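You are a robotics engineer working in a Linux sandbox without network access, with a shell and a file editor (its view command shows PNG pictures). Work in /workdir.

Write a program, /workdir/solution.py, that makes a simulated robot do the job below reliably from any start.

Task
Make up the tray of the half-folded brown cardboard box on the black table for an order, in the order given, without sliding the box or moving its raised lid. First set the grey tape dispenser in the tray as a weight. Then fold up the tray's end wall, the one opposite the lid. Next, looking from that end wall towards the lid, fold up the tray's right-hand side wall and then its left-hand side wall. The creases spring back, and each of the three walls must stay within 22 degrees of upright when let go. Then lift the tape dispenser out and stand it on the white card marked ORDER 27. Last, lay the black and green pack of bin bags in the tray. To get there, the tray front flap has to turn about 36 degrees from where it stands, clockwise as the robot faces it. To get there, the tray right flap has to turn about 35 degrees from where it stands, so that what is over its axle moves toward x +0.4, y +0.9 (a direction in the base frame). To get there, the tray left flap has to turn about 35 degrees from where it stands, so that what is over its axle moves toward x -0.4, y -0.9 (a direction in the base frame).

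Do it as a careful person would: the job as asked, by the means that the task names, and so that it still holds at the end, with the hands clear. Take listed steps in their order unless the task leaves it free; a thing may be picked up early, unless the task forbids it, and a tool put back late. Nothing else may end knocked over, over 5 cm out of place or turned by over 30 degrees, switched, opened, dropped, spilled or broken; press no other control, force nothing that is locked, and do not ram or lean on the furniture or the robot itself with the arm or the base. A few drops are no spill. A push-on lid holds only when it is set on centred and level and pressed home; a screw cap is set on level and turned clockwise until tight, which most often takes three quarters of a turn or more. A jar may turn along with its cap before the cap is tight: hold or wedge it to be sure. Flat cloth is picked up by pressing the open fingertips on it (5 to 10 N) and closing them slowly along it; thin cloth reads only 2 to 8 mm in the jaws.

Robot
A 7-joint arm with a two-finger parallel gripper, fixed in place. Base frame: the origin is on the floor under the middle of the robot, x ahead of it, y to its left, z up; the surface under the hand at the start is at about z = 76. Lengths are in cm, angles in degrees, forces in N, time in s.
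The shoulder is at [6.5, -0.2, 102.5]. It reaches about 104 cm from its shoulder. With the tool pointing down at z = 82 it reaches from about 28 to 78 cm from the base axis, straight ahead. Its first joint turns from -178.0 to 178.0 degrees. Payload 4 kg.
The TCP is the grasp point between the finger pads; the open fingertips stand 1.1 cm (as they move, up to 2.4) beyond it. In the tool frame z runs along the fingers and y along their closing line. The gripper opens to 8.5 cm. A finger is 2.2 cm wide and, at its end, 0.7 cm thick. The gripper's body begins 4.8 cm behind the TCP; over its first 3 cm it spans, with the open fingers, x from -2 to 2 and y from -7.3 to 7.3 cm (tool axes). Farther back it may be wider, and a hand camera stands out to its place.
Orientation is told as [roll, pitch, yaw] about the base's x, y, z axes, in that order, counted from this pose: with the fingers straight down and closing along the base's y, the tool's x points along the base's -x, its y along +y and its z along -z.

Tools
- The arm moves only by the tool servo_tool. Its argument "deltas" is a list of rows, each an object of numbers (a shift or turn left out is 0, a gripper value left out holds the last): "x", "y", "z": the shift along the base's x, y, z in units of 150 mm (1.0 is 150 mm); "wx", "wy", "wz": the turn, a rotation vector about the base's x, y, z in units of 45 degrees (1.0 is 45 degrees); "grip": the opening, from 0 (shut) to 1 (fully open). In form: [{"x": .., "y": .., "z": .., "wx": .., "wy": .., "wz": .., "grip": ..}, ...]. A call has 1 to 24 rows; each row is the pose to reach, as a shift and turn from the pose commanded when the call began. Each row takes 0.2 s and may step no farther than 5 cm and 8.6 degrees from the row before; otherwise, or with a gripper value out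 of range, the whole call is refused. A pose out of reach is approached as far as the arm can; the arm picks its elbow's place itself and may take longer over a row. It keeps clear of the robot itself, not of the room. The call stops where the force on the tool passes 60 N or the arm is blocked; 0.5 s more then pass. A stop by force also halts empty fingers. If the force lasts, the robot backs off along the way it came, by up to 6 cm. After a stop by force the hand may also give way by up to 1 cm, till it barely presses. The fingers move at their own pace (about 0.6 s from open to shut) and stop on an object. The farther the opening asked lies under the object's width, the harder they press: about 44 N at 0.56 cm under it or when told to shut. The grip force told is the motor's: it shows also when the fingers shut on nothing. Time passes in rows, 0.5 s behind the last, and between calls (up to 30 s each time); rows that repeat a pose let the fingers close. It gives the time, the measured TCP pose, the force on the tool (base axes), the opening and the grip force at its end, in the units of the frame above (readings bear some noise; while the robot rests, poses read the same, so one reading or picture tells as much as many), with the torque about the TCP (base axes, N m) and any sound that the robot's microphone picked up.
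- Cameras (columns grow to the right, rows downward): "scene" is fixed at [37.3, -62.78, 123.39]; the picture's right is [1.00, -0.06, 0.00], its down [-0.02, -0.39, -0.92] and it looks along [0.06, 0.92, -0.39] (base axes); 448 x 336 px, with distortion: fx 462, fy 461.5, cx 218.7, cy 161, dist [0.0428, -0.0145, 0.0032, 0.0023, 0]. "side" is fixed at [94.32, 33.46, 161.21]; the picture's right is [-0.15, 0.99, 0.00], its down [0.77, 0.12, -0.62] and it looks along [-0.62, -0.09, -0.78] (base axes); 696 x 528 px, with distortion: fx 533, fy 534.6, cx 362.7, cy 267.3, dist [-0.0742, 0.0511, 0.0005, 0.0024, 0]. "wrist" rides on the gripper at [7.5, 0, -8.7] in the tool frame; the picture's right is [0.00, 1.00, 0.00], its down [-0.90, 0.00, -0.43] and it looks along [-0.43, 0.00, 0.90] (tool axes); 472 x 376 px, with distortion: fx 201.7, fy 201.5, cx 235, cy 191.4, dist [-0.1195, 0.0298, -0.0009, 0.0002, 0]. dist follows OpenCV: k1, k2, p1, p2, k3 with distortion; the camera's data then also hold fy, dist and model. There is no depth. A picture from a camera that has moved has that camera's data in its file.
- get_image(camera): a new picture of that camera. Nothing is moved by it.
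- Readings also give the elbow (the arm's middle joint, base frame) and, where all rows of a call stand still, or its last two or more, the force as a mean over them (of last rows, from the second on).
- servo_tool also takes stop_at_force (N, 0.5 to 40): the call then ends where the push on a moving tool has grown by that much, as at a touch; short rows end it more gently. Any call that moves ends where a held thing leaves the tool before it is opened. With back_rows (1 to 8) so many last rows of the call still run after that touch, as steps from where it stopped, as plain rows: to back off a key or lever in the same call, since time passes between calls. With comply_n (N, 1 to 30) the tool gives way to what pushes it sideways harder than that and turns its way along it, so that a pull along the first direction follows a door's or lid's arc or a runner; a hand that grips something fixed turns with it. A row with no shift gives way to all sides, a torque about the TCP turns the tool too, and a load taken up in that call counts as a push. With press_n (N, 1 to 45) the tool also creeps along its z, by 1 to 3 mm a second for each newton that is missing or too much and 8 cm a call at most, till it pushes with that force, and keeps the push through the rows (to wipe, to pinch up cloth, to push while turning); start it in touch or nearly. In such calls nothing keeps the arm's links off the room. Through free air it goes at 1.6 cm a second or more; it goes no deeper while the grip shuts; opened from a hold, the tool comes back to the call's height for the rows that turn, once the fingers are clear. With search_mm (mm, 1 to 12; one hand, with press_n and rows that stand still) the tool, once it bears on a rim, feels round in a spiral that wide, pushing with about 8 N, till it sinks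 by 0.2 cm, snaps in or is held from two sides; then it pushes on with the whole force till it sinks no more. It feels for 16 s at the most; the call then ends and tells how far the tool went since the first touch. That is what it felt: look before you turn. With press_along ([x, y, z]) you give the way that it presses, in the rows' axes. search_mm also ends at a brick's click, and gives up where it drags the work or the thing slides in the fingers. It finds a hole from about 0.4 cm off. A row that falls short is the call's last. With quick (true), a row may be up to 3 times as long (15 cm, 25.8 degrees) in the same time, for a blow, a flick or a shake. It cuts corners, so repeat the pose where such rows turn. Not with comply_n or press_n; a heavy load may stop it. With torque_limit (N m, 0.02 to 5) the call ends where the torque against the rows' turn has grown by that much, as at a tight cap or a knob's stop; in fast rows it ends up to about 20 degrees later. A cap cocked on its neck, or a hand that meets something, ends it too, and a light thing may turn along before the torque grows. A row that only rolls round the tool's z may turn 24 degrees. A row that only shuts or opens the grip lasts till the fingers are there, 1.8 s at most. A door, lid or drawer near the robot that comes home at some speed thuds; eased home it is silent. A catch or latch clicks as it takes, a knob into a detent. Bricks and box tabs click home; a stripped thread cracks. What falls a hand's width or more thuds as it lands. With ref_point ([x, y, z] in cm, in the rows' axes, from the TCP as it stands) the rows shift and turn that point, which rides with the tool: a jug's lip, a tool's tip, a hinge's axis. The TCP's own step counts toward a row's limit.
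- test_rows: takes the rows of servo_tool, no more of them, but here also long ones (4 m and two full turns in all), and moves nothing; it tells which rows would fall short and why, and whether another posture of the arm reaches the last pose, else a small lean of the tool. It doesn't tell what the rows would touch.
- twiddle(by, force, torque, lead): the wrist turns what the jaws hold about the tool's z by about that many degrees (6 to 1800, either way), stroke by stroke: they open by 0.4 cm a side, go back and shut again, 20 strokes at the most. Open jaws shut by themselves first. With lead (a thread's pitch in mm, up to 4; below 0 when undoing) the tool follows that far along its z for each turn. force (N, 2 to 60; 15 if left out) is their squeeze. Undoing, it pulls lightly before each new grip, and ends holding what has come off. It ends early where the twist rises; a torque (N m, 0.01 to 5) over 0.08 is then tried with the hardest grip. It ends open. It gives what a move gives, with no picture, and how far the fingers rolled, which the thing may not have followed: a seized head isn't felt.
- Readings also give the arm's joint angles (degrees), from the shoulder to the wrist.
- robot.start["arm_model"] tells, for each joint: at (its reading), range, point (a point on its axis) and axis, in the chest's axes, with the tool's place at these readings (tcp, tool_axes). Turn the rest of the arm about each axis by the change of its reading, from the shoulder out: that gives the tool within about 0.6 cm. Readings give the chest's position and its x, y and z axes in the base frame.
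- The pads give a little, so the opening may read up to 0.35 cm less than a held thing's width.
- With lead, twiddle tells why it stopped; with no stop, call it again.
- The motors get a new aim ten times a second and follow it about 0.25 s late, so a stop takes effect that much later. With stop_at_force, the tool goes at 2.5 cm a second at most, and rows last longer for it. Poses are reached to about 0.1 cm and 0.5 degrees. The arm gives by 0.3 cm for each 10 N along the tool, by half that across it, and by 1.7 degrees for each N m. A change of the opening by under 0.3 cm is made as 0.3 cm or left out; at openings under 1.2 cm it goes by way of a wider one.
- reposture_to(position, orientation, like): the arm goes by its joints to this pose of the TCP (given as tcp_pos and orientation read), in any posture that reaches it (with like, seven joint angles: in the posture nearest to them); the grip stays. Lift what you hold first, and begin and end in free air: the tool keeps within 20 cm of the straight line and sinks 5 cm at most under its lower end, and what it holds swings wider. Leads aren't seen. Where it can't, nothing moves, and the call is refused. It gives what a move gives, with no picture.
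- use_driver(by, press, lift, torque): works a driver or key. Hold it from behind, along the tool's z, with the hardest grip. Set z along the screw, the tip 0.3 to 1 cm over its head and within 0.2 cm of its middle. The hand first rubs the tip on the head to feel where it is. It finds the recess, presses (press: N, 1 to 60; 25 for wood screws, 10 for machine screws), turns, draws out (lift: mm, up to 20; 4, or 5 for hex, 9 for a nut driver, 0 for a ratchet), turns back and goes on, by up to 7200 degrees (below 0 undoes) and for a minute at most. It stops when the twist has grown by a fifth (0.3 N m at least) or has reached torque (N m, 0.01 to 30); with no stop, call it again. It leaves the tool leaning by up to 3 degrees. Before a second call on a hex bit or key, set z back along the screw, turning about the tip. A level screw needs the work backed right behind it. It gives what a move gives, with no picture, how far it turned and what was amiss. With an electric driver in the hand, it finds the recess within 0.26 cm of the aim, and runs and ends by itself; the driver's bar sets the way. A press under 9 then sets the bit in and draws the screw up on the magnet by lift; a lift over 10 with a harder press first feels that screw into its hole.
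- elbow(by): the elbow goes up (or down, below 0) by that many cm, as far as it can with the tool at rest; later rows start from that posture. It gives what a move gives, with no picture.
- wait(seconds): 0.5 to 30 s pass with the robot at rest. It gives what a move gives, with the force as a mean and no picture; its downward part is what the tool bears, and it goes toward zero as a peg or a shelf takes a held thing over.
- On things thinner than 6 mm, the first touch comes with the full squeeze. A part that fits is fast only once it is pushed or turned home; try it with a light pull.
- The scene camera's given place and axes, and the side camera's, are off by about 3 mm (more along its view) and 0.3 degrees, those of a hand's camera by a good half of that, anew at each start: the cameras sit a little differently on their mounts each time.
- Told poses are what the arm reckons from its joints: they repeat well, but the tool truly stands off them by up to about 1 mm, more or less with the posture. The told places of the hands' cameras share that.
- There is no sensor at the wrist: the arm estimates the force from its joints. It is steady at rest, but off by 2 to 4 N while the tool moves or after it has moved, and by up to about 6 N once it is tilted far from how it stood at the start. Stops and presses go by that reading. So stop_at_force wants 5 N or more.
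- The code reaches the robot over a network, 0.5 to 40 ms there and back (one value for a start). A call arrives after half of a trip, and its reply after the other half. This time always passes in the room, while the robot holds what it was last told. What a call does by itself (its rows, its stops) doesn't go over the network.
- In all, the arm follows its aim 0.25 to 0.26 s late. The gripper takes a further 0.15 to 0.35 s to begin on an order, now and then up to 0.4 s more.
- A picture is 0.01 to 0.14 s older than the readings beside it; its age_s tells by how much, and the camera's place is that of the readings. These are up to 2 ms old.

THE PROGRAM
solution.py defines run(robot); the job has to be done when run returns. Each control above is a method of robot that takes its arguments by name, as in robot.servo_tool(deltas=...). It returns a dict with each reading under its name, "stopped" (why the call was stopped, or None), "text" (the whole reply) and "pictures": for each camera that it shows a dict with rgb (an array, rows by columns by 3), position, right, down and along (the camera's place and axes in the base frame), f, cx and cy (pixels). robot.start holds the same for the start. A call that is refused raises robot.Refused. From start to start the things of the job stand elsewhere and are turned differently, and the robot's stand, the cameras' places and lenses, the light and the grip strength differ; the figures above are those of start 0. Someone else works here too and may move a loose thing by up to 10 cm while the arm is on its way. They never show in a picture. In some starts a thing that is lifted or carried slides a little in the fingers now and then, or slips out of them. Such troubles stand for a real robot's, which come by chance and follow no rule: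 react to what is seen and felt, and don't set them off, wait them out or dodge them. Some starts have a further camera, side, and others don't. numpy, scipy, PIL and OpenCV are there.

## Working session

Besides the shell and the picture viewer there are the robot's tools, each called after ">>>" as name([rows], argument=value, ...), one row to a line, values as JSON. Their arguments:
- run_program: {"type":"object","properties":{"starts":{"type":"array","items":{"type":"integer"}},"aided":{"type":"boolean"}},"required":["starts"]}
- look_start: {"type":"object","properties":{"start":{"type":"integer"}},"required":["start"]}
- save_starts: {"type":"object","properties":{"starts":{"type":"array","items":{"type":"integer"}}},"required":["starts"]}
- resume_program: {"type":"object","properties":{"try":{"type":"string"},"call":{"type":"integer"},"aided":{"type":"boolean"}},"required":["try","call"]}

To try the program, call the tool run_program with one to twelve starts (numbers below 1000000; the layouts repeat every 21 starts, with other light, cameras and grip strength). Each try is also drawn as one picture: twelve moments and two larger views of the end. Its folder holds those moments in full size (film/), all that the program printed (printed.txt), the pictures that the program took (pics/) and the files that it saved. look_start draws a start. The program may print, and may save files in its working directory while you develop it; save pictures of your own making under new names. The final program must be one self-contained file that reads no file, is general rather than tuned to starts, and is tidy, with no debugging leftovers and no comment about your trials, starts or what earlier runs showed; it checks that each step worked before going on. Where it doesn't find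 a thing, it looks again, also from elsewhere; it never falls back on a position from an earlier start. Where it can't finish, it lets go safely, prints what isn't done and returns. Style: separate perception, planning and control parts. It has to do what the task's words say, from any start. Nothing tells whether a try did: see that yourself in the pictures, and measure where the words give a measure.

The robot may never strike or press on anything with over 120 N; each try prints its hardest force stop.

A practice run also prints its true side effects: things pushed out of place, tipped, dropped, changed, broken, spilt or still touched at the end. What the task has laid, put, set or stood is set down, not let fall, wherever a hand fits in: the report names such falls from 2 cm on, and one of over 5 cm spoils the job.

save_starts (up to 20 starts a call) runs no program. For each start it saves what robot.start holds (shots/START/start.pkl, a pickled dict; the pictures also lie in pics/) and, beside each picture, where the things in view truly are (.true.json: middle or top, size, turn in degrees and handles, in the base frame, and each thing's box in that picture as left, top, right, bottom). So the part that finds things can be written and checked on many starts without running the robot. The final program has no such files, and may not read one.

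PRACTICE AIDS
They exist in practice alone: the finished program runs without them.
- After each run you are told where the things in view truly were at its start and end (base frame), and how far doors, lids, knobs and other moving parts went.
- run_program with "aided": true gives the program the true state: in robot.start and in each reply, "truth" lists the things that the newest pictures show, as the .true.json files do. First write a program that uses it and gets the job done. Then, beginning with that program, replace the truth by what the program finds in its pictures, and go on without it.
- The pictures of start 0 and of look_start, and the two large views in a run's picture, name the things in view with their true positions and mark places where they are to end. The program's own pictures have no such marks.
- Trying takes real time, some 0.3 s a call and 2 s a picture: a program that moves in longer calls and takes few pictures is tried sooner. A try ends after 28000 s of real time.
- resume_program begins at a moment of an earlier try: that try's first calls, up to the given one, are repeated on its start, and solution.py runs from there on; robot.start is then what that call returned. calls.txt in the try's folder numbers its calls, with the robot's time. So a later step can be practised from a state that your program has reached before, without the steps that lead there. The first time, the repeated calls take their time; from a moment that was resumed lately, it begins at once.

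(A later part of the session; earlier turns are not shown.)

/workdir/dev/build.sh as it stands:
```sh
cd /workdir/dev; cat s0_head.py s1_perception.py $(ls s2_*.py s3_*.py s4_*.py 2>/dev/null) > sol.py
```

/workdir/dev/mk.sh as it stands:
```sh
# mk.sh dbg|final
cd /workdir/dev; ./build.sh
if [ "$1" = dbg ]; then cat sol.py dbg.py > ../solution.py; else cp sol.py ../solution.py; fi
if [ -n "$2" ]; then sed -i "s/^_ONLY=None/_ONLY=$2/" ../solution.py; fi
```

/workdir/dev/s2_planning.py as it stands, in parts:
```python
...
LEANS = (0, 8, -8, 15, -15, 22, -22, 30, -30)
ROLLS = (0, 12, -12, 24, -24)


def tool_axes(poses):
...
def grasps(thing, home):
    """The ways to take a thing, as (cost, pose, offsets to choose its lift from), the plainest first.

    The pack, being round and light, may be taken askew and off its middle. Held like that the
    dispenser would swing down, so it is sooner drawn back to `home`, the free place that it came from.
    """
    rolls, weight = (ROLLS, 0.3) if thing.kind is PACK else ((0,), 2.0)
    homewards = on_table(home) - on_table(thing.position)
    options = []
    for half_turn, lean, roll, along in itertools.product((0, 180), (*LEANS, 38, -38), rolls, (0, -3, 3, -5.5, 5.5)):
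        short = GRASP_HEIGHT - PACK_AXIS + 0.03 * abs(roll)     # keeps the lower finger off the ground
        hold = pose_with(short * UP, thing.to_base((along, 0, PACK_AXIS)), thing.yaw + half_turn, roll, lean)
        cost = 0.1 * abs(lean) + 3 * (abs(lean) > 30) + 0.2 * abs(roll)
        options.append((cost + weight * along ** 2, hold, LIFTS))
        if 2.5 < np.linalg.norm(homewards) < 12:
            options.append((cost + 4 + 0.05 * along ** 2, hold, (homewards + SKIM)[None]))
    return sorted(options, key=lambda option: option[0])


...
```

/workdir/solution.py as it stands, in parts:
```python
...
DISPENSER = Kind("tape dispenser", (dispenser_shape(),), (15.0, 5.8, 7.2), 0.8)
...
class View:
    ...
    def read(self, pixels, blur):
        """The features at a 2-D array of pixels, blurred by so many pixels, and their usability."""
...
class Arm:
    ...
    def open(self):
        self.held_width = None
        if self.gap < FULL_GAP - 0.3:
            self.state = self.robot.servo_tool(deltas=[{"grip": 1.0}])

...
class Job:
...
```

```bash
cd /workdir && bash dev/mk.sh final && python -c "import ast,sys;ast.parse(open('solution.py').read())" && awk 'length>120' solution.py | wc -l && cat runs/032_start128/calls.txt | head -50 | cut -c1-200
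```

```text
0
1 1.4 s servo_tool
2 8.1 s reposture_to
3 8.8 s servo_tool
4 8.8 s get_image
5 10.8 s servo_tool
6 10.8 s get_image
7 13.5 s servo_tool
8 13.5 s get_image
9 43.4 s servo_tool
10 43.4 s get_image
11 47.0 s servo_tool
12 49.1 s servo_tool
13 50.5 s servo_tool
14 50.5 s get_image
15 56.0 s servo_tool
16 56.0 s get_image
17 59.4 s servo_tool
18 62.0 s servo_tool
19 64.2 s servo_tool
20 65.7 s servo_tool
21 65.7 s get_image
22 68.2 s servo_tool
23 68.2 s get_image
24 72.0 s servo_tool
25 72.0 s get_image
26 74.7 s servo_tool
27 74.7 s get_image
28 76.7 s servo_tool
29 76.7 s get_image
30 85.0 s servo_tool
31 85.0 s get_image
32 89.8 s servo_tool
33 92.8 s servo_tool
34 92.8 s get_image
35 98.0 s servo_tool
36 98.0 s get_image
37 99.5 s servo_tool
38 103.0 s servo_tool
39 103.1 s get_image
40 105.3 s servo_tool
41 107.3 s servo_tool
42 113.6 s servo_tool
43 116.1 s servo_tool
44 117.9 s servo_tool
45 117.9 s get_image
46 119.8 s servo_tool
47 126.7 s servo_tool
48 129.3 s servo_tool
49 131.1 s servo_tool
50 132.2 s servo_tool
```

>>> run_program(starts=[128])

```text
start 128: the program ran to its end; ended at 228 s after 112 calls; force stops 0; side effects: none; picture: runs/035_start128/film.png
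truly, at the start (base frame, cm): tape dispenser middle [64.3, 6.4, 79.6], turned 45.0 degrees; half-folded box middle [44.5, 30.4, 76.1], turned -25.0 degrees; tray front flap middle [32.5, 36.0, 78.4], turned to 54.0 degrees (shut 90.0, open 0.0); tray right flap middle [38.9, 19.6, 78.4], turned to 55.0 degrees (shut 90.0, open 0.0); tray left flap middle [49.3, 41.7, 78.4], turned to 55.0 degrees (shut 90.0, open 0.0); order card middle [20.5, 48.8, 76.1], turned 45.0 degrees; roll of bin bags middle [22.7, 69.2, 78.6], turned 45.0 degrees; tray right corner tab middle [28.8, 26.1, 79.8], turned to 81.0 degrees (shut 90.0, open 0.0); tray left corner tab middle [37.9, 45.7, 79.7], turned to 64.0 degrees (shut 90.0, open 0.0); lid front flap middle [61.2, 22.6, 100.0], turned to 74.0 degrees (shut 74.0, open 0.0); lid right corner tab middle [55.9, 13.1, 100.7], turned to 85.4 degrees (shut 85.0, open 0.0); lid left corner tab middle [65.1, 32.9, 100.7], turned to 85.4 degrees (shut 85.0, open 0.0); lid right flap middle [54.6, 12.2, 88.5], turned to 73.0 degrees (shut 73.0, open 0.0); lid left flap middle [65.0, 34.4, 88.5], turned to 73.0 degrees (shut 73.0, open 0.0); lid top flap middle [62.3, 22.1, 87.4], turned to 82.0 degrees (shut 82.0, open 0.0); lid back flap middle [57.9, 24.2, 76.1], turned to -0.0 degrees (shut 98.0, open 0.0)
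truly, at the end (base frame, cm): tape dispenser middle [20.5, 48.6, 79.8], turned 46.0 degrees; half-folded box middle [44.5, 30.4, 76.1], turned -25.0 degrees; tray front flap middle [33.6, 35.5, 78.9], turned to 81.0 degrees (shut 90.0, open 0.0); tray right flap middle [39.5, 20.8, 78.9], turned to 86.2 degrees (shut 90.0, open 0.0); tray left flap middle [48.5, 40.1, 78.9], turned to 91.2 degrees (shut 90.0, open 0.0); order card middle [20.5, 48.8, 76.1], turned 45.0 degrees; roll of bin bags middle [44.6, 30.3, 78.8], turned -25.0 degrees; lid right corner tab middle [55.9, 13.1, 100.7], turned to 85.4 degrees (shut 85.0, open 0.0); lid front flap middle [61.2, 22.6, 100.0], turned to 74.0 degrees (shut 74.0, open 0.0); lid left corner tab middle [65.1, 32.8, 100.7], turned to 85.4 degrees (shut 85.0, open 0.0); lid right flap middle [54.6, 12.1, 88.5], turned to 73.0 degrees (shut 73.0, open 0.0); tray right corner tab middle [30.7, 26.3, 79.7], turned to 118.7 degrees (shut 90.0, open 0.0); lid top flap middle [62.3, 22.1, 87.4], turned to 82.0 degrees (shut 82.0, open 0.0); lid left flap middle [65.0, 34.4, 88.5], turned to 73.0 degrees (shut 73.0, open 0.0); tray left corner tab middle [38.6, 43.5, 79.7], turned to 126.2 degrees (shut 90.0, open 0.0); lid right back tab middle [52.6, 12.6, 77.6], turned to 87.7 degrees (shut 88.0, open 0.0)
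truly, parts that move: tray front flap turns from 90 (shut) to 0 (open) degrees: 54 at the start, 53.9 to 103.2 on the way, 81 at the end; tray right flap turns from 90 (shut) to 0 (open) degrees: 55 at the start, 54.9 to 104.1 on the way, 86.2 at the end; tray left flap turns from 90 (shut) to 0 (open) degrees: 55 at the start, 54.9 to 108.7 on the way, 91.2 at the end; tray right corner tab turns from 90 (shut) to 0 (open) degrees: 81 at the start, 81 to 136.5 on the way, 118.7 at the end; tray left corner tab turns from 90 (shut) to 0 (open) degrees: 64 at the start, 64 to 143 on the way, 126.2 at the end; lid front flap turns from 74 (shut) to 0 (open) degrees: 74 at the start, 74 to 74 on the way, 74 at the end; lid right corner tab turns from 85 (shut) to 0 (open) degrees: 85.4 at the start, 85.4 to 85.4 on the way, 85.4 at the end; lid left corner tab turns from 85 (shut) to 0 (open) degrees: 85.4 at the start, 85.4 to 85.4 on the way, 85.4 at the end
Done.
```

View /workdir/runs/035_start128/film.png

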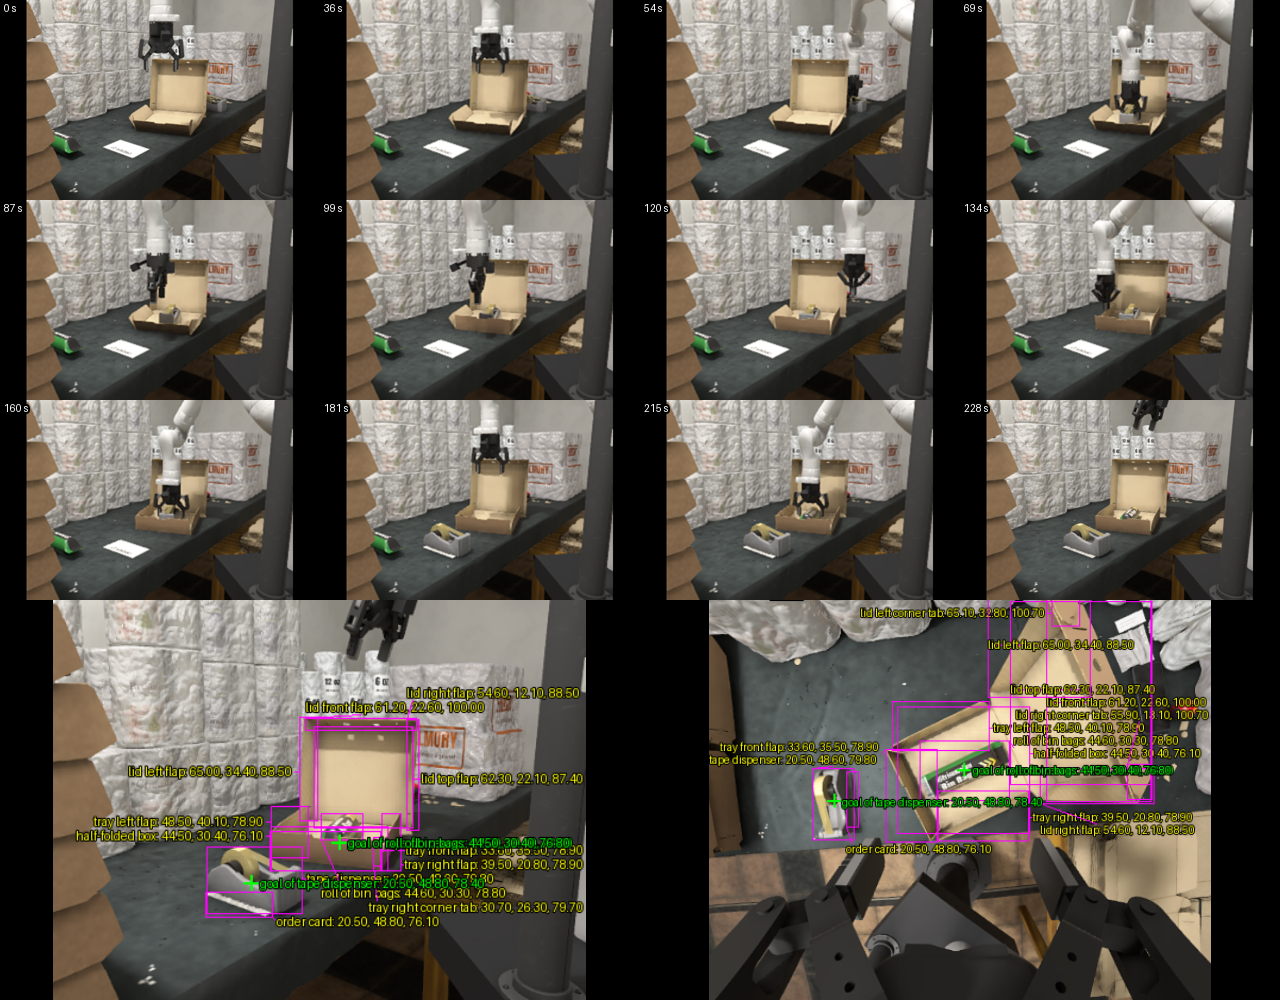

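```bash
cd /workdir && cat runs/035_start128/calls.txt | head -70 | tr '\n' ';'; ls runs/035_start128/pics | head -40
```

```text
1 1.3 s servo_tool;2 8.1 s reposture_to;3 8.8 s servo_tool;4 8.8 s get_image;5 11.0 s servo_tool;6 11.1 s get_image;7 13.0 s servo_tool;8 13.0 s get_image;9 35.5 s servo_tool;10 35.6 s get_image;11 38.5 s servo_tool;12 40.8 s servo_tool;13 42.2 s servo_tool;14 42.3 s get_image;15 47.1 s servo_tool;16 47.1 s get_image;17 48.4 s servo_tool;18 51.9 s servo_tool;19 52.0 s get_image;20 54.2 s servo_tool;21 56.2 s servo_tool;22 59.4 s servo_tool;23 60.9 s servo_tool;24 63.2 s servo_tool;25 63.2 s get_image;26 69.2 s servo_tool;27 70.2 s servo_tool;28 72.3 s servo_tool;29 73.8 s servo_tool;30 75.2 s servo_tool;31 78.3 s servo_tool;32 81.2 s servo_tool;33 81.2 s get_image;34 86.5 s servo_tool;35 88.1 s servo_tool;36 92.8 s servo_tool;37 94.3 s servo_tool;38 95.2 s servo_tool;39 97.0 s servo_tool;40 99.1 s servo_tool;41 100.6 s servo_tool;42 103.6 s servo_tool;43 103.6 s get_image;44 106.4 s servo_tool;45 108.2 s servo_tool;46 112.9 s servo_tool;47 114.4 s servo_tool;48 115.6 s servo_tool;49 117.5 s servo_tool;50 119.6 s servo_tool;51 121.1 s servo_tool;52 122.7 s servo_tool;53 122.7 s get_image;54 125.4 s servo_tool;55 127.1 s servo_tool;56 131.8 s servo_tool;57 133.4 s servo_tool;58 134.5 s servo_tool;59 136.4 s servo_tool;60 138.8 s servo_tool;61 140.3 s servo_tool;62 141.9 s servo_tool;63 141.9 s get_image;64 143.6 s servo_tool;65 143.6 s get_image;66 146.6 s servo_tool;67 146.7 s get_image;68 149.6 s servo_tool;69 149.6 s get_image;70 154.8 s servo_tool;000_scene.json
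000_scene.png
000_side.json
000_side.png
000_wrist.json
000_wrist.png
005_wrist.json
005_wrist.png
007_wrist.json
007_wrist.png
009_wrist.json
009_wrist.png
012_wrist.json
012_wrist.png
017_wrist.json
017_wrist.png
020_wrist.json
020_wrist.png
023_wrist.json
023_wrist.png
031_wrist.json
031_wrist.png
042_wrist.json
042_wrist.png
055_wrist.json
055_wrist.png
068_wrist.json
068_wrist.png
081_wrist.json
081_wrist.png
083_wrist.json
083_wrist.png
085_wrist.json
085_wrist.png
088_wrist.json
088_wrist.png
090_wrist.json
090_wrist.png
094_wrist.json
094_wrist.png
```

```bash
cd /workdir && bash dev/mk.sh dbg "[1]" && cat >> solution.py <<'EOF'
_i3=Job.__init__
def _init3(s,robot):
    _i3(s,robot); s.homes[DISPENSER]=np.array([64.3,6.4,76.])
Job.__init__=_init3
EOF
tail -8 solution.py
```

```text
    return [st[0],('walls',walls)]+[st[i] for i in _ONLY]
Job.steps=_steps2
def run(robot):
    _run(_Rob(robot))
_i3=Job.__init__
def _init3(s,robot):
    _i3(s,robot); s.homes[DISPENSER]=np.array([64.3,6.4,76.])
Job.__init__=_init3
```

>>> resume_program(try="032_start128", call=25, aided=true)

```text
start 128: the program ran to its end; ended at 234 s after 77 calls; force stops 0; side effects: none; picture: runs/036_start128/film.png
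truly, at the start (base frame, cm): tape dispenser middle [64.3, 6.4, 79.6], turned 45.0 degrees; half-folded box middle [44.5, 30.4, 76.1], turned -25.0 degrees; tray front flap middle [32.5, 36.0, 78.4], turned to 54.0 degrees (shut 90.0, open 0.0); tray right flap middle [38.9, 19.6, 78.4], turned to 55.0 degrees (shut 90.0, open 0.0); tray left flap middle [49.3, 41.7, 78.4], turned to 55.0 degrees (shut 90.0, open 0.0); order card middle [20.5, 48.8, 76.1], turned 45.0 degrees; roll of bin bags middle [22.7, 69.2, 78.6], turned 45.0 degrees; tray right corner tab middle [28.8, 26.1, 79.8], turned to 81.0 degrees (shut 90.0, open 0.0); tray left corner tab middle [37.9, 45.7, 79.7], turned to 64.0 degrees (shut 90.0, open 0.0); lid front flap middle [61.2, 22.6, 100.0], turned to 74.0 degrees (shut 74.0, open 0.0); lid right corner tab middle [55.9, 13.1, 100.7], turned to 85.4 degrees (shut 85.0, open 0.0); lid left corner tab middle [65.1, 32.9, 100.7], turned to 85.4 degrees (shut 85.0, open 0.0); lid right flap middle [54.6, 12.2, 88.5], turned to 73.0 degrees (shut 73.0, open 0.0); lid left flap middle [65.0, 34.4, 88.5], turned to 73.0 degrees (shut 73.0, open 0.0); lid top flap middle [62.3, 22.1, 87.4], turned to 82.0 degrees (shut 82.0, open 0.0); lid back flap middle [57.9, 24.2, 76.1], turned to -0.0 degrees (shut 98.0, open 0.0)
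truly, at the end (base frame, cm): tape dispenser middle [44.5, 30.3, 79.8], turned -25.0 degrees; half-folded box middle [44.6, 30.4, 76.1], turned -25.0 degrees; tray front flap middle [32.5, 36.0, 78.4], turned to 53.9 degrees (shut 90.0, open 0.0); tray right flap middle [39.0, 19.6, 78.4], turned to 54.9 degrees (shut 90.0, open 0.0); tray left flap middle [49.3, 41.7, 78.4], turned to 54.9 degrees (shut 90.0, open 0.0); order card middle [20.5, 48.8, 76.1], turned 45.0 degrees; roll of bin bags middle [22.7, 69.2, 78.6], turned 45.0 degrees; lid right corner tab middle [55.9, 13.1, 100.7], turned to 85.4 degrees (shut 85.0, open 0.0); lid front flap middle [61.2, 22.6, 100.0], turned to 74.0 degrees (shut 74.0, open 0.0); lid left corner tab middle [65.1, 32.9, 100.7], turned to 85.4 degrees (shut 85.0, open 0.0); lid right flap middle [54.6, 12.2, 88.5], turned to 73.0 degrees (shut 73.0, open 0.0); tray right corner tab middle [28.9, 26.1, 79.8], turned to 81.0 degrees (shut 90.0, open 0.0); lid top flap middle [62.3, 22.1, 87.4], turned to 82.0 degrees (shut 82.0, open 0.0); lid left flap middle [65.0, 34.4, 88.5], turned to 73.0 degrees (shut 73.0, open 0.0); tray left corner tab middle [37.9, 45.7, 79.7], turned to 64.0 degrees (shut 90.0, open 0.0); lid right back tab middle [52.6, 12.6, 77.6], turned to 87.7 degrees (shut 88.0, open 0.0)
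truly, parts that move: tray front flap turns from 90 (shut) to 0 (open) degrees: 54 at the start, 53.9 to 54 on the way, 53.9 at the end; tray right flap turns from 90 (shut) to 0 (open) degrees: 55 at the start, 54.9 to 55 on the way, 54.9 at the end; tray left flap turns from 90 (shut) to 0 (open) degrees: 55 at the start, 54.9 to 55 on the way, 54.9 at the end; tray right corner tab turns from 90 (shut) to 0 (open) degrees: 81 at the start, 81 to 81 on the way, 81 at the end; tray left corner tab turns from 90 (shut) to 0 (open) degrees: 64 at the start, 64 to 64 on the way, 64 at the end; lid front flap turns from 74 (shut) to 0 (open) degrees: 74 at the start, 74 to 74 on the way, 74 at the end; lid right corner tab turns from 85 (shut) to 0 (open) degrees: 85.4 at the start, 85.4 to 85.4 on the way, 85.4 at the end; lid left corner tab turns from 85 (shut) to 0 (open) degrees: 85.4 at the start, 85.4 to 85.4 on the way, 85.4 at the end
Trying again: the thing slipped out of the fingers.
Done.
```

```bash
cd /workdir && cut -c1-170 runs/036_start128/log.txt
```

```text
[ 72.8 #1]   mv [26.9, 36.3, 114.1, -119.8, -0.1, 19.8] 4.0  j [74, 0, 14, 93, 0, 68, 0]
[ 75.2 #3]   mv [27.0, 36.4, 114.0, -120.0, 0.0, 20.0] 4.0  j [74, -1, 14, 93, 0, 67, 0]
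[ 77.9 #5]   mv [44.1, 17.7, 114.0, -155.0, 0.0, 20.0] 4.0  j [54, -1, 30, 94, 0, 67, 0]
[ 79.9 #7]   mv [47.4, -7.3, 114.0, -190.0, 0.0, 20.0] 4.0  j [35, -1, 44, 94, 1, 68, -1]
[ 79.9 #8] p03 box 0.56 err -0.3 -0.1 0 h 38 0.9s
[ 79.9 #8] p03 box 0.53 err -0.1 -0.1 0 h 38 0.9s
[ 79.9 #8] p03 box 0.54 err 0.1 0.1 -0 h 38 0.7s
[ 79.9 #8] p03 order car 0.82 err -0.2 0.2 0 h 38 0.3s
[ 79.9 #8] p03 order car 0.86 err -0.0 0.3 0 h 38 0.3s
[ 79.9 #8] p03 order car 0.65 err 30.8 -72.3 6 h 38 0.4s
[ 79.9 #8] p03 tape disp 0.48 err -20.1 53.0 170 h 38 1.5s
[ 79.9 #8] p03 tape disp 0.43 err -22.9 5.9 6 h 38 1.7s
[ 79.9 #8] p03 tape disp 0.68 err 0.1 0.1 -0 h 38 1.7s
[ 79.9 #8] p03 pack of b 0.55 err 0.1 0.1 0 roll 0 tilt 2 h 38 3.4s
[ 79.9 #8] p03 pack of b 0.57 err 0.1 -0.1 -1 roll -15 tilt 2 h 38 3.2s
[ 79.9 #8] p03 pack of b 0.30 err -2.7 -99.4 90 roll -60 tilt 2 h 38 4.0s
[104.9 #9]   mv [43.1, 30.9, 97.7, -24.8, 0.0, 0.0] 4.0  j [52, 27, 20, 85, -10, 70, 124]
[104.9 #10] p04 box 0.57 err -0.0 -0.2 -0 h 22 1.2s
[109.4 #11]   mv [54.2, 19.5, 106.6, -51.3, 0.1, 0.2] 4.0  j [37, 31, 28, 64, -14, 88, 117]
[111.5 #12]   mv [68.4, 12.7, 104.3, -103.9, 0.0, 0.1] 4.0  j [19, 52, 34, 27, -27, 104, 72]
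[113.0 #13]   mv [71.4, 17.3, 93.2, -130.3, 0.0, 0.0] 4.0  j [24, 61, 38, 32, -32, 93, 45]
[113.0 #14] p05 tape disp 0.70 err 0.1 0.1 -1 h 17 0.5s
[118.8 #15]   mv [71.5, 21.3, 85.2, -131.2, 0.0, 0.0] 0.5 8.0 j [28, 66, 38, 36, -34, 85, 42]
[118.8 #16] p06 tape disp 0.72 err 0.3 0.1 -1 h 9 0.4s
[120.5 #17]   mv [71.6, 21.3, 85.2, -131.3, 0.0, 0.0] 0.5 8.0 j [28, 66, 38, 36, -34, 85, 42]
[124.0 #18]   mv [68.9, 18.3, 79.0, -131.3, 0.0, 0.0] 0.5 8.0 j [30, 64, 36, 54, -34, 71, 49]
[124.0 #19] p07 tape disp 0.71 err 0.0 0.4 -4 h 3 0.6s
[128.7 #21] INHAND tape d [ 4.4 -0.2 -0.4] tilt 0 gap 5.91 at [64.8  7.4 79.6]
[128.7 #21]   mv [67.9, 10.5, 80.0, -131.3, 0.0, 0.0] 1.5  j [25, 60, 37, 62, -34, 68, 58]
[129.7 #22] stop stopped in row 2: the force on the tool changed by as much as was aske [67.85, 10.61, 80.01] F [-0.1, 1.4, -3.4]
[129.7 #22]   mv [67.9, 10.5, 78.0, -131.3, 0.0, 0.0] 0.5 6.0 j [25, 60, 36, 62, -34, 68, 58]
[130.7 #23] stop stopped in row 2: the force on the tool changed by as much as was aske [67.84, 10.62, 80.01] F [0.0, 1.4, -3.3]
[130.7 #23]   mv [67.9, 10.5, 78.0, -131.3, 0.0, 0.0] 0.5 6.0 j [25, 60, 36, 62, -34, 68, 58]
[133.3 #25]   mv [67.9, 10.5, 85.2, -131.3, 0.0, 0.0] 1.5  j [25, 56, 37, 60, -31, 73, 57]
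[134.7 #26]   mv [69.9, 10.5, 93.2, -131.3, 0.0, 0.0] 2.5  j [22, 55, 38, 45, -30, 87, 53]
[136.3 #27]   mv [67.3, 15.6, 104.3, -104.4, 0.1, 0.0] 4.0  j [22, 51, 32, 30, -26, 103, 69]
[138.4 #28]   mv [54.0, 25.7, 106.5, -51.5, 0.0, 0.0] 4.0  j [40, 34, 25, 58, -14, 90, 109]
[139.7 #29]   mv [43.3, 30.8, 97.5, -25.1, 0.0, 0.0] 4.0  j [51, 28, 18, 85, -8, 69, 123]
[139.7 #30] p08 box 0.57 err -0.0 -0.2 -0 h 22 1.2s
[142.9 #31]   mv [48.7, 23.3, 103.7, -28.1, -0.1, 0.0] 4.0  j [42, 26, 22, 77, -9, 80, 131]
[144.4 #32]   mv [58.0, 11.8, 105.9, -31.4, 0.0, 0.0] 4.0  j [25, 32, 24, 62, -13, 88, 145]
[145.4 #33]   mv [62.0, 7.8, 101.9, -31.4, 0.0, 0.0] 4.0  j [19, 38, 23, 60, -14, 85, 150]
[145.4 #34] p09 tape disp 0.76 err -0.5 -0.1 1 h 26 0.5s
[149.7 #35]   mv [69.3, 8.0, 93.2, -133.3, 0.0, 0.0] 4.0  j [22, 55, 43, 49, -34, 86, 55]
[149.7 #36] p10 tape disp 0.68 err -0.5 0.2 179 h 17 0.5s
[155.5 #37]   mv [67.8, 10.8, 85.2, -134.9, 0.0, -8.0] 0.5 8.0 j [26, 62, 42, 48, -31, 85, 49]
[155.5 #38] p11 tape disp 0.61 err -0.0 0.1 -1 h 9 0.5s
[157.1 #39]   mv [67.8, 10.7, 85.2, -135.0, 0.0, -8.0] 0.5 8.0 j [26, 62, 42, 48, -31, 85, 49]
[160.9 #40]   mv [64.4, 7.3, 79.0, -135.0, 0.0, -8.0] 0.5 8.0 j [28, 62, 43, 64, -33, 72, 56]
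[160.9 #41] p12 tape disp 0.80 err -0.1 0.1 -0 h 3 0.6s
[165.5 #43] INHAND tape d [-0.1 -1.2 -7.4] tilt 0 gap 0.0 at [66.2  6.9 79.6]
[165.5 #43] stop stopped in row 7: the held thing left the tool; the commanded pose is  [67.0, 6.03, 87.04] F [0.0, -0.7, -0.7]
[165.5 #43]   mv [67.4, 5.8, 88.0, -135.0, 0.0, -8.0] 1.5  flaps [54.0, 55.0, 55.0, 81.0, 64.0] at [ 30.7 -12.6  10.9] [0.0, -0.7, -0.7]
[168.6 #45]   mv [67.0, 6.1, 89.0, -134.8, 0.0, -8.1] 0.5 15.0 j [23, 58, 43, 51, -29, 87, 53]
[170.7 #46]   mv [65.0, 4.2, 101.2, -107.4, 0.0, -6.1] 4.0  j [22, 46, 40, 49, -22, 93, 80]
[172.8 #47]   mv [53.2, 16.6, 105.4, -52.5, 0.0, -2.0] 4.0  j [37, 27, 28, 72, -10, 83, 117]
[174.4 #48]   mv [43.3, 30.8, 97.5, -25.1, 0.0, 0.0] 4.0  j [51, 28, 18, 84, -9, 70, 123]
[174.4 #49] p13 box 0.60 err 0.1 -0.1 0 h 22 1.1s
[177.5 #50]   mv [48.7, 24.2, 103.4, -30.0, -0.1, -3.9] 4.0  j [46, 25, 22, 78, -6, 76, 126]
[178.8 #51]   mv [57.9, 13.5, 105.2, -34.9, 0.0, -8.0] 4.0  j [33, 29, 26, 70, -7, 78, 136]
[179.7 #52]   mv [61.9, 9.5, 101.2, -34.9, 0.0, -8.0] 4.0  j [26, 34, 25, 68, -9, 74, 141]
[179.7 #53] p14 tape disp 0.70 err -0.5 -0.4 -3 h 25 0.6s
[182.6 #54]   mv [65.0, 7.9, 101.2, -85.5, -0.0, -4.1] 4.0  j [23, 44, 34, 51, -19, 90, 97]
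[184.6 #55]   mv [68.2, 6.3, 93.2, -135.8, 0.0, 0.0] 4.0  j [22, 52, 42, 54, -32, 84, 55]
[184.6 #56] p15 tape disp 0.76 err -0.0 0.2 -1 h 17 0.5s
[190.0 #57]   mv [67.5, 8.4, 85.2, -133.9, 0.0, 0.0] 0.5 8.0 j [25, 56, 40, 62, -34, 73, 58]
[190.0 #58] p16 tape disp 0.64 err -0.2 0.2 -1 h 9 0.5s
[191.6 #59]   mv [67.5, 8.4, 85.2, -133.9, 0.0, 0.0] 0.5 8.0 j [24, 56, 40, 62, -34, 72, 58]
[194.9 #60]   mv [66.1, 7.0, 79.0, -133.9, 0.0, 0.0] 0.5 8.0 j [24, 58, 38, 70, -36, 64, 63]
[194.9 #61] p17 tape disp 0.74 err -0.2 0.2 -1 h 3 0.5s
[199.2 #63] INHAND tape d [ 0.  -0.   0.5] tilt 1 gap 5.79 at [67.5  7.  88.5]
[199.2 #63]   mv [67.6, 7.0, 88.0, -133.9, 0.0, 0.0] 1.5  j [24, 54, 41, 60, -33, 76, 58]
[205.7 #64]   mv [59.5, -9.0, 88.0, -133.9, 0.0, -0.4] 4.0  j [13, 45, 41, 81, -30, 66, 78]
[208.4 #65]   mv [36.5, 14.3, 88.2, -204.9, 0.0, 0.0] 4.0  j [76, 32, 73, 122, -38, 54, -6]
[210.0 #66] INHAND tape d [ 0.1 -0.   0. ] tilt 1 gap 5.79 at [44.5 30.3 88.2]
[210.0 #66]   mv [44.5, 30.3, 88.2, -204.9, 0.0, 0.0] 4.0  j [74, 47, 64, 93, -45, 70, -25]
[210.0 #67] p18 box 0.64 err 0.1 0.2 -0 h 12 1.2s
[215.5 #68] stop stopped in row 19: the force on the tool changed by as much as was ask [44.51, 30.28, 79.78] F [-0.7, -1.6, -5.9]
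[215.5 #68]   mv [44.5, 30.3, 78.2, -204.9, 0.0, 0.0] 0.5 6.0 j [72, 54, 58, 98, -52, 60, -20]
[216.5 #69] stop stopped in row 2: the force on the tool changed by as much as was aske [44.51, 30.3, 79.78] F [0.2, -1.8, -7.0]
[216.5 #69]   mv [44.5, 30.3, 78.2, -204.9, 0.0, 0.0] 0.5 6.0 j [71, 54, 58, 98, -52, 60, -20]
[219.9 #71]   mv [44.5, 30.3, 85.4, -204.9, 0.0, 0.0] 1.5  j [73, 48, 61, 95, -46, 65, -24]
[221.2 #72]   mv [44.5, 30.3, 93.4, -204.9, 0.0, 0.0] 2.5  j [75, 42, 66, 89, -40, 75, -29]
[227.1 #74]   mv [43.6, 31.1, 97.4, -25.1, 0.0, 0.0] 4.0  j [53, 28, 22, 85, -11, 69, 125]
[227.1 #75] p19 tape disp 0.77 err 0.0 -0.3 -0 h 21 0.7s
[227.1 #75] p19 box 0.58 err -0.0 -0.3 -0 h 21 1.2s
[230.6 #76]   mv [43.7, 31.1, 99.3, -25.0, 0.5, -0.1] 0.5 15.0 j [54, 27, 24, 82, -11, 72, 125]
[234.3 #77]   mv [38.4, 26.7, 114.0, -140.5, 0.0, 20.0] 4.0  j [73, -1, 34, 94, 0, 67, 1]
```

View /workdir/runs/036_start128/film.png

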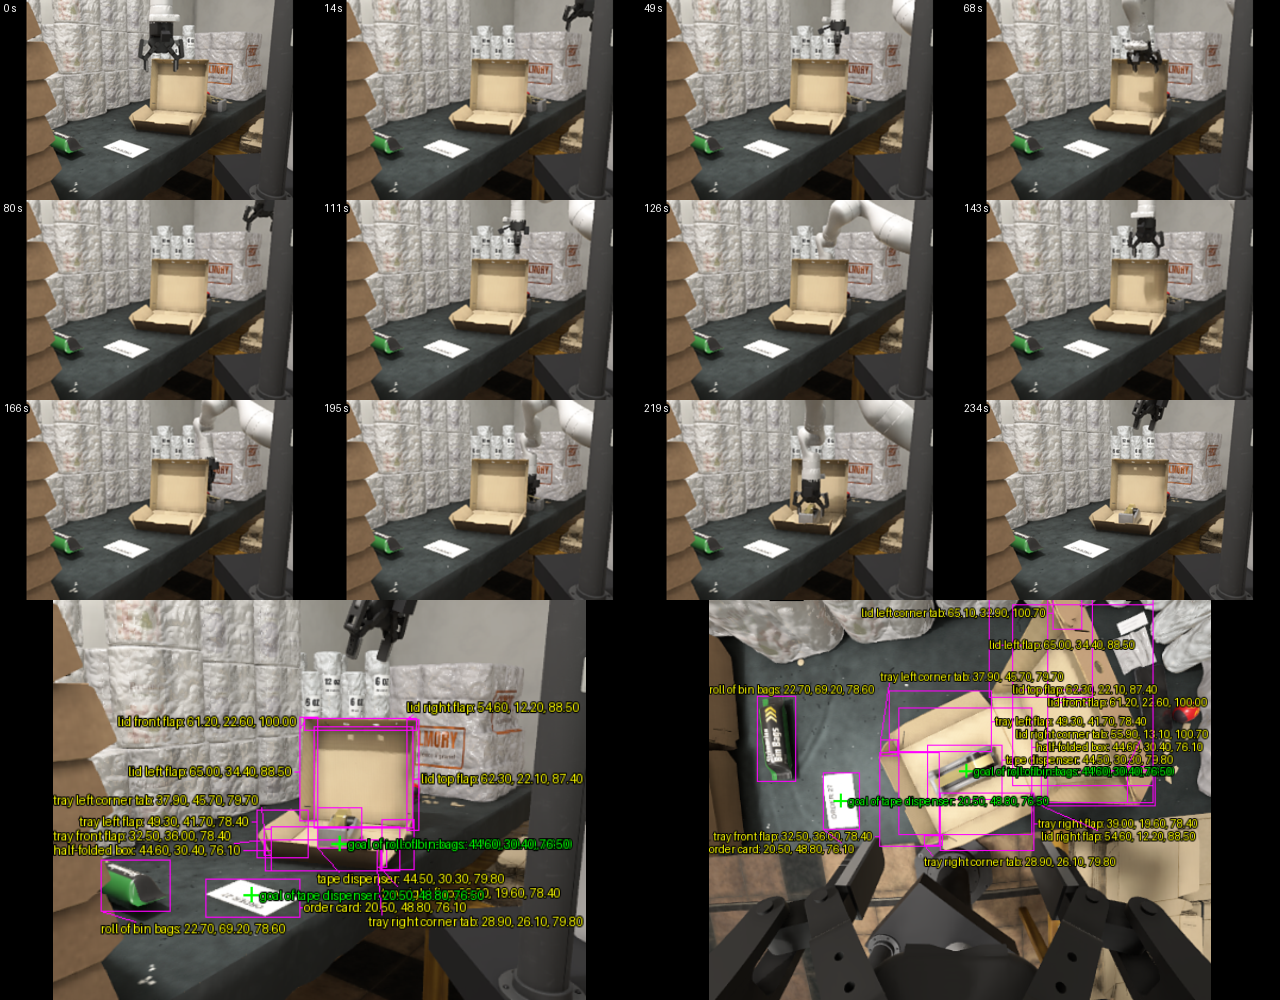

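```bash
cd /workdir/dev && python - <<'EOF'
s=open('s2_planning.py').read()
s=s.replace("""ROLLS = (0, 12, -12, 24, -24)
""","""ROLLS = (0, 12, -12, 24, -24)
OFF_MIDDLE = (0, -3, 3, -5.5, 5.5, -6.5, 6.5)     # where along its length a thing may be gripped
""")
s=s.replace("(*LEANS, 38, -38), rolls, (0, -3, 3, -5.5, 5.5)):","(*LEANS, 38, -38), rolls, OFF_MIDDLE):")
open('s2_planning.py','w').write(s)
EOF
./build.sh; export OMP_NUM_THREADS=1; nproc; (for s in 1 2 3 4; do timeout 500 python evr2.py $s 50 > /tmp/r$s.txt & done; wait); cat /tmp/r[1-4].txt | cut -c1-250
```

```text
1
low [ 3.5 -3.5] [-0.9  5.1] yaw 39 gap 1.7 along -6.5 lean -8 room 1.9
low [10.6 -3.5] [2.9 4.1] yaw 56 gap 3.6 along -6.5 lean -8 room 2.1
low [17.7  3.5] [ 8.8 -2.5] yaw 54 gap 10.4 along -5.5 lean 30 room 3.0
low [10.6 -3.5] [2.9 4.4] yaw 48 gap 2.8 along -6.5 lean -22 room 1.7
low [0. 0.] [-0.5  4. ] yaw 39 gap 2.8 along -6.5 lean -8 room 2.4
low [17.7  3.5] [4.1 3.7] yaw 35 gap 1.8 along -6.5 lean 38 room -0.5
low [17.7  3.5] [2.2 5.5] yaw 47 gap 1.6 along -6.5 lean -22 room 1.5
[((False, 0.0, 0.0), 29), ((False, 0.0, 15.0), 5), ((False, 0.0, 22.0), 3), ((False, 0.0, 30.0), 1), ((False, 0.0, 8.0), 5), ((True, 5.5, 30.0), 1), ((True, 6.5, 22.0), 2), ((True, 6.5, 38.0), 1), ((True, 6.5, 8.0), 3)]
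low [ 3.5 -3.5] [8.2 4.3] yaw 49 gap 3.4 along 6.5 lean 8 room 2.0
    [10.6  3.5] [6.6 3. ] yaw 40 gap 3.1 along 0.0 lean 8 room 0.6
low [0.  7.1] [-3.4  5.1] yaw 38 gap 1.9 along -5.5 lean 0 room 2.2
[((False, 0.0, 0.0), 30), ((False, 0.0, 15.0), 5), ((False, 0.0, 22.0), 4), ((False, 0.0, 30.0), 2), ((False, 0.0, 8.0), 7), ((True, 5.5, 0.0), 1), ((True, 6.5, 8.0), 1)]
low [17.7  3.5] [ 7.  -6.9] yaw 40 gap 12.9 along -3.0 lean 30 room 3.0
[17.7  3.5] [6.8 3.8] FAIL
low [17.7  3.5] [ 1.5 -5. ] yaw 53 gap 12.0 along -3.0 lean 30 room 3.0
low [10.6 -3.5] [0.2 4.5] yaw 38 gap 2.2 along -6.5 lean 30 room 2.0
[17.7  3.5] [8.6 4.2] FAIL
low [10.6  3.5] [3.8 5. ] yaw 49 gap 2.2 along -6.5 lean 30 room 0.8
low [10.6  3.5] [5.8 3. ] yaw 50 gap 4.3 along 3.0 lean 15 room 1.0
low [ 3.5 -3.5] [8.  4.7] yaw 44 gap 2.4 along 6.5 lean 8 room 2.0
[('fail', 2), ((False, 0.0, 0.0), 26), ((False, 0.0, 15.0), 5), ((False, 0.0, 22.0), 2), ((False, 0.0, 30.0), 2), ((False, 0.0, 8.0), 7), ((True, 3.0, 15.0), 1), ((True, 3.0, 30.0), 2), ((True, 6.5, 30.0), 2), ((True, 6.5, 8.0), 1)]
low [17.7  3.5] [0.8 5.3] yaw 46 gap 1.7 along -6.5 lean -22 room 2.4
low [10.6 -3.5] [-3.1  5.3] yaw 37 gap 1.7 along -5.5 lean 0 room 1.9
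low [10.6  3.5] [3.5 2.8] yaw 52 gap 4.6 along -6.5 lean 22 room 2.6
low [10.6  3.5] [3.1 4.9] yaw 43 gap 1.9 along -6.5 lean 30 room 0.6
low [-3.5  3.5] [3.8 5.7] yaw 51 gap 1.7 along -6.5 lean -22 room 0.6
low [17.7  3.5] [-0.  -7.8] yaw 52 gap 14.5 along -3.0 lean 30 room 3.0
low [17.7  3.5] [ 1.5 -6.9] yaw 55 gap 13.8 along -5.5 lean 30 room 3.0
low [10.6  3.5] [5.5 4. ] yaw 36 gap 1.6 along 6.5 lean 15 room 1.1
[17.7  3.5] [ 3.6 -7.8] FAIL
[('fail', 1), ((False, 0.0, 0.0), 25), ((False, 0.0, 15.0), 7), ((False, 0.0, 22.0), 3), ((False, 0.0, 30.0), 2), ((False, 0.0, 8.0), 4), ((True, 3.0, 30.0), 1), ((True, 5.5, 0.0), 1), ((True, 5.5, 30.0), 1), ((True, 6.5, 15.0), 1), ((True, 6.5, 22.0
```

```bash
cd /workdir && bash dev/mk.sh dbg "[1]" && cat >> solution.py <<'EOF'
_i3=Job.__init__
def _init3(s,robot):
    _i3(s,robot); s.homes[DISPENSER]=np.array([64.3,6.4,76.])
Job.__init__=_init3
OFF_MIDDLE=(0,-6.5,6.5)
EOF
```

```text
(no output)
```

>>> resume_program(try="032_start128", call=25, aided=true)

```text
start 128: the program ran to its end; ended at 197 s after 58 calls; force stops 0; side effects: none; picture: runs/037_start128/film.png
truly, at the start (base frame, cm): tape dispenser middle [64.3, 6.4, 79.6], turned 45.0 degrees; half-folded box middle [44.5, 30.4, 76.1], turned -25.0 degrees; tray front flap middle [32.5, 36.0, 78.4], turned to 54.0 degrees (shut 90.0, open 0.0); tray right flap middle [38.9, 19.6, 78.4], turned to 55.0 degrees (shut 90.0, open 0.0); tray left flap middle [49.3, 41.7, 78.4], turned to 55.0 degrees (shut 90.0, open 0.0); order card middle [20.5, 48.8, 76.1], turned 45.0 degrees; roll of bin bags middle [22.7, 69.2, 78.6], turned 45.0 degrees; tray right corner tab middle [28.8, 26.1, 79.8], turned to 81.0 degrees (shut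 90.0, open 0.0); tray left corner tab middle [37.9, 45.7, 79.7], turned to 64.0 degrees (shut 90.0, open 0.0); lid front flap middle [61.2, 22.6, 100.0], turned to 74.0 degrees (shut 74.0, open 0.0); lid right corner tab middle [55.9, 13.1, 100.7], turned to 85.4 degrees (shut 85.0, open 0.0); lid left corner tab middle [65.1, 32.9, 100.7], turned to 85.4 degrees (shut 85.0, open 0.0); lid right flap middle [54.6, 12.2, 88.5], turned to 73.0 degrees (shut 73.0, open 0.0); lid left flap middle [65.0, 34.4, 88.5], turned to 73.0 degrees (shut 73.0, open 0.0); lid top flap middle [62.3, 22.1, 87.4], turned to 82.0 degrees (shut 82.0, open 0.0); lid back flap middle [57.9, 24.2, 76.1], turned to -0.0 degrees (shut 98.0, open 0.0)
truly, at the end (base frame, cm): tape dispenser middle [43.9, 30.4, 79.8], turned -25.0 degrees; half-folded box middle [44.5, 30.4, 76.1], turned -25.0 degrees; tray front flap middle [32.5, 36.0, 78.4], turned to 53.9 degrees (shut 90.0, open 0.0); tray right flap middle [38.9, 19.6, 78.4], turned to 54.9 degrees (shut 90.0, open 0.0); tray left flap middle [49.3, 41.7, 78.4], turned to 54.9 degrees (shut 90.0, open 0.0); order card middle [20.5, 48.8, 76.1], turned 45.0 degrees; roll of bin bags middle [22.7, 69.2, 78.6], turned 45.0 degrees; lid right corner tab middle [55.9, 13.1, 100.7], turned to 85.4 degrees (shut 85.0, open 0.0); lid front flap middle [61.2, 22.6, 100.0], turned to 74.0 degrees (shut 74.0, open 0.0); lid left corner tab middle [65.1, 32.9, 100.7], turned to 85.4 degrees (shut 85.0, open 0.0); lid right flap middle [54.6, 12.2, 88.5], turned to 73.0 degrees (shut 73.0, open 0.0); tray right corner tab middle [28.8, 26.1, 79.8], turned to 81.0 degrees (shut 90.0, open 0.0); lid top flap middle [62.3, 22.1, 87.4], turned to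 82.0 degrees (shut 82.0, open 0.0); lid left flap middle [65.0, 34.4, 88.5], turned to 73.0 degrees (shut 73.0, open 0.0); tray left corner tab middle [37.9, 45.7, 79.7], turned to 64.0 degrees (shut 90.0, open 0.0); lid right back tab middle [52.6, 12.6, 77.6], turned to 87.7 degrees (shut 88.0, open 0.0)
truly, parts that move: tray front flap turns from 90 (shut) to 0 (open) degrees: 54 at the start, 53.9 to 54 on the way, 53.9 at the end; tray right flap turns from 90 (shut) to 0 (open) degrees: 55 at the start, 54.9 to 55 on the way, 54.9 at the end; tray left flap turns from 90 (shut) to 0 (open) degrees: 55 at the start, 54.9 to 55 on the way, 54.9 at the end; tray right corner tab turns from 90 (shut) to 0 (open) degrees: 81 at the start, 81 to 81 on the way, 81 at the end; tray left corner tab turns from 90 (shut) to 0 (open) degrees: 64 at the start, 64 to 64 on the way, 64 at the end; lid front flap turns from 74 (shut) to 0 (open) degrees: 74 at the start, 74 to 74 on the way, 74 at the end; lid right corner tab turns from 85 (shut) to 0 (open) degrees: 85.4 at the start, 85.4 to 85.4 on the way, 85.4 at the end; lid left corner tab turns from 85 (shut) to 0 (open) degrees: 85.4 at the start, 85.4 to 85.4 on the way, 85.4 at the end
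Done.
```

```bash
cd /workdir && sed -n '17,60p' runs/037_start128/log.txt | cut -c1-150; bash dev/mk.sh final
```

```text
[104.3 #9]   mv [43.0, 31.0, 97.8, -24.8, 0.0, 0.0] 4.0  j [52, 27, 19, 85, -9, 70, 123]
[104.3 #10] p04 box 0.58 err 0.1 -0.2 0 h 22 1.1s
[107.6 #11]   mv [54.3, 19.8, 106.7, -51.6, -0.1, 0.2] 4.0  j [36, 31, 28, 64, -14, 89, 117]
[110.0 #12]   mv [68.9, 13.3, 104.4, -104.6, -0.0, 0.1] 4.0  j [18, 54, 34, 24, -28, 106, 71]
[111.5 #13]   mv [72.2, 18.0, 93.2, -131.1, 0.0, 0.0] 4.0  j [21, 64, 35, 24, -31, 97, 41]
[111.5 #14] p05 tape disp 0.69 err -0.0 0.1 -1 h 17 0.5s
[117.1 #15]   mv [72.1, 22.0, 85.2, -131.1, 0.0, 0.0] 0.5 8.0 j [26, 67, 37, 32, -34, 86, 41]
[117.1 #16] p06 tape disp 0.73 err 0.1 0.1 -1 h 9 0.4s
[118.6 #17]   mv [72.1, 22.0, 85.2, -131.1, 0.0, 0.0] 0.5 8.0 j [27, 67, 37, 32, -33, 86, 41]
[122.2 #18]   mv [69.5, 19.0, 79.0, -131.1, 0.0, 0.0] 0.5 8.0 j [29, 65, 37, 51, -34, 73, 49]
[122.2 #19] p07 tape disp 0.70 err 0.1 0.5 -5 h 3 0.5s
[126.2 #21] INHAND tape d [ 6.6 -0.   0.2] tilt 4 gap 5.79 at [64.2  6.4 80.1]
[126.2 #21]   mv [68.6, 11.3, 80.0, -131.1, 0.0, 0.0] 1.5  j [25, 61, 37, 60, -34, 68, 58]
[127.4 #22] stop stopped in row 3: the force on the tool changed by as much as was aske [68.57, 11.36, 79.42] F [1.6, -0.4, -5.6]
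[127.4 #22]   mv [68.6, 11.3, 78.0, -131.1, 0.0, 0.0] 0.5 6.0 j [25, 61, 37, 60, -34, 68, 57]
[128.6 #23] INHAND tape d [ 6.5 -0.   0.6] tilt 0 gap 5.79 at [64.3  6.5 79.6]
[128.6 #23] stop stopped in row 3: the force on the tool changed by as much as was aske [68.63, 11.38, 78.97] F [-0.5, -0.1, -3.9]
[128.6 #23]   mv [68.6, 11.3, 78.0, -131.1, 0.0, 0.0] 0.5 6.0 j [25, 62, 36, 60, -34, 68, 57]
[131.6 #25]   mv [68.6, 11.3, 85.2, -131.1, 0.0, 0.0] 1.5  j [24, 57, 36, 57, -31, 74, 56]
[132.9 #26]   mv [70.6, 11.3, 93.2, -131.1, 0.0, 0.0] 2.5  j [22, 56, 38, 42, -31, 88, 52]
[134.7 #27]   mv [67.8, 16.2, 104.3, -104.7, 0.5, 0.0] 4.0  j [22, 53, 33, 26, -26, 104, 68]
[136.9 #28]   mv [54.2, 25.9, 106.4, -51.4, 0.2, 0.0] 4.0  j [40, 34, 25, 58, -14, 90, 110]
[138.2 #29]   mv [43.4, 30.7, 97.5, -24.8, 0.0, 0.0] 4.0  j [51, 27, 19, 85, -9, 69, 124]
[138.2 #30] p08 box 0.58 err -0.0 -0.2 0 h 22 1.3s
[141.4 #31]   mv [48.8, 23.3, 103.7, -28.0, 0.0, 0.1] 4.0  j [42, 26, 22, 76, -9, 80, 132]
[142.7 #32]   mv [58.1, 11.8, 105.9, -31.2, 0.0, 0.0] 4.0  j [25, 33, 25, 61, -13, 89, 145]
[143.6 #33]   mv [62.1, 7.8, 101.9, -31.2, 0.0, 0.0] 4.0  j [19, 38, 24, 59, -14, 85, 150]
[143.6 #34] p09 tape disp 0.76 err -0.3 -0.1 1 h 26 0.5s
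[147.4 #35]   mv [66.1, 9.3, 101.5, -80.6, -0.0, -4.0] 4.0  j [24, 46, 35, 47, -20, 91, 100]
[149.3 #36]   mv [70.1, 10.8, 93.1, -130.3, 0.0, -8.0] 4.0  j [20, 63, 41, 27, -30, 101, 48]
[149.3 #37] p10 tape disp 0.60 err 0.4 0.1 179 h 17 0.5s
[154.0 #38]   mv [67.1, 9.9, 85.2, -132.1, 0.0, 0.0] 0.5 8.0 j [26, 55, 40, 63, -34, 72, 59]
[154.0 #39] p11 tape disp 0.72 err 0.0 0.1 -0 h 9 0.4s
[155.5 #40]   mv [67.1, 9.9, 85.2, -131.2, 0.0, 0.0] 0.5 8.0 j [26, 55, 39, 63, -34, 72, 59]
[159.0 #41]   mv [64.5, 6.9, 79.0, -131.2, 0.0, 0.0] 0.5 8.0 j [25, 57, 38, 74, -36, 62, 66]
[159.0 #42] p12 tape disp 0.83 err -0.2 0.1 -1 h 3 0.5s
[163.1 #44] INHAND tape d [0.4 0.  0.5] tilt 0 gap 5.79 at [67.2  5.  88.5]
[163.1 #44]   mv [67.5, 5.4, 88.0, -131.2, 0.0, 0.0] 1.5  j [22, 54, 40, 61, -32, 76, 63]
[168.2 #45] INHAND tape d [0.5 0.  0. ] tilt 2 gap 5.79 at [47.6 -2.3 88.1]
[168.2 #45]   mv [47.9, -2.2, 88.1, -168.0, -0.0, -0.2] 4.0  j [33, 34, 54, 107, -34, 56, 48]
[169.8 #46]   mv [36.4, 10.2, 88.2, -204.9, 0.0, 0.0] 4.0  j [72, 30, 74, 125, -37, 52, 0]
[172.3 #47]   mv [44.4, 30.2, 88.2, -204.9, 0.0, 0.0] 4.0  j [75, 47, 65, 94, -45, 69, -25]
[172.3 #48] p13 box 0.62 err 0.0 0.1 -0 h 12 1.3s
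[178.1 #49] stop stopped in row 20: the force on the tool changed by as much as was ask [44.36, 30.19, 80.02] F [-0.3, -1.3, -5.8]
```

```bash
cd /workdir && bash dev/mk.sh final && cp solution.py dev/final_v4.py && awk 'length>120' solution.py | wc -l && grep -c "_Rob" solution.py; python -m pyflakes solution.py 2>&1 | head
```

```text
0
0
python3.13: No module named pyflakes
```

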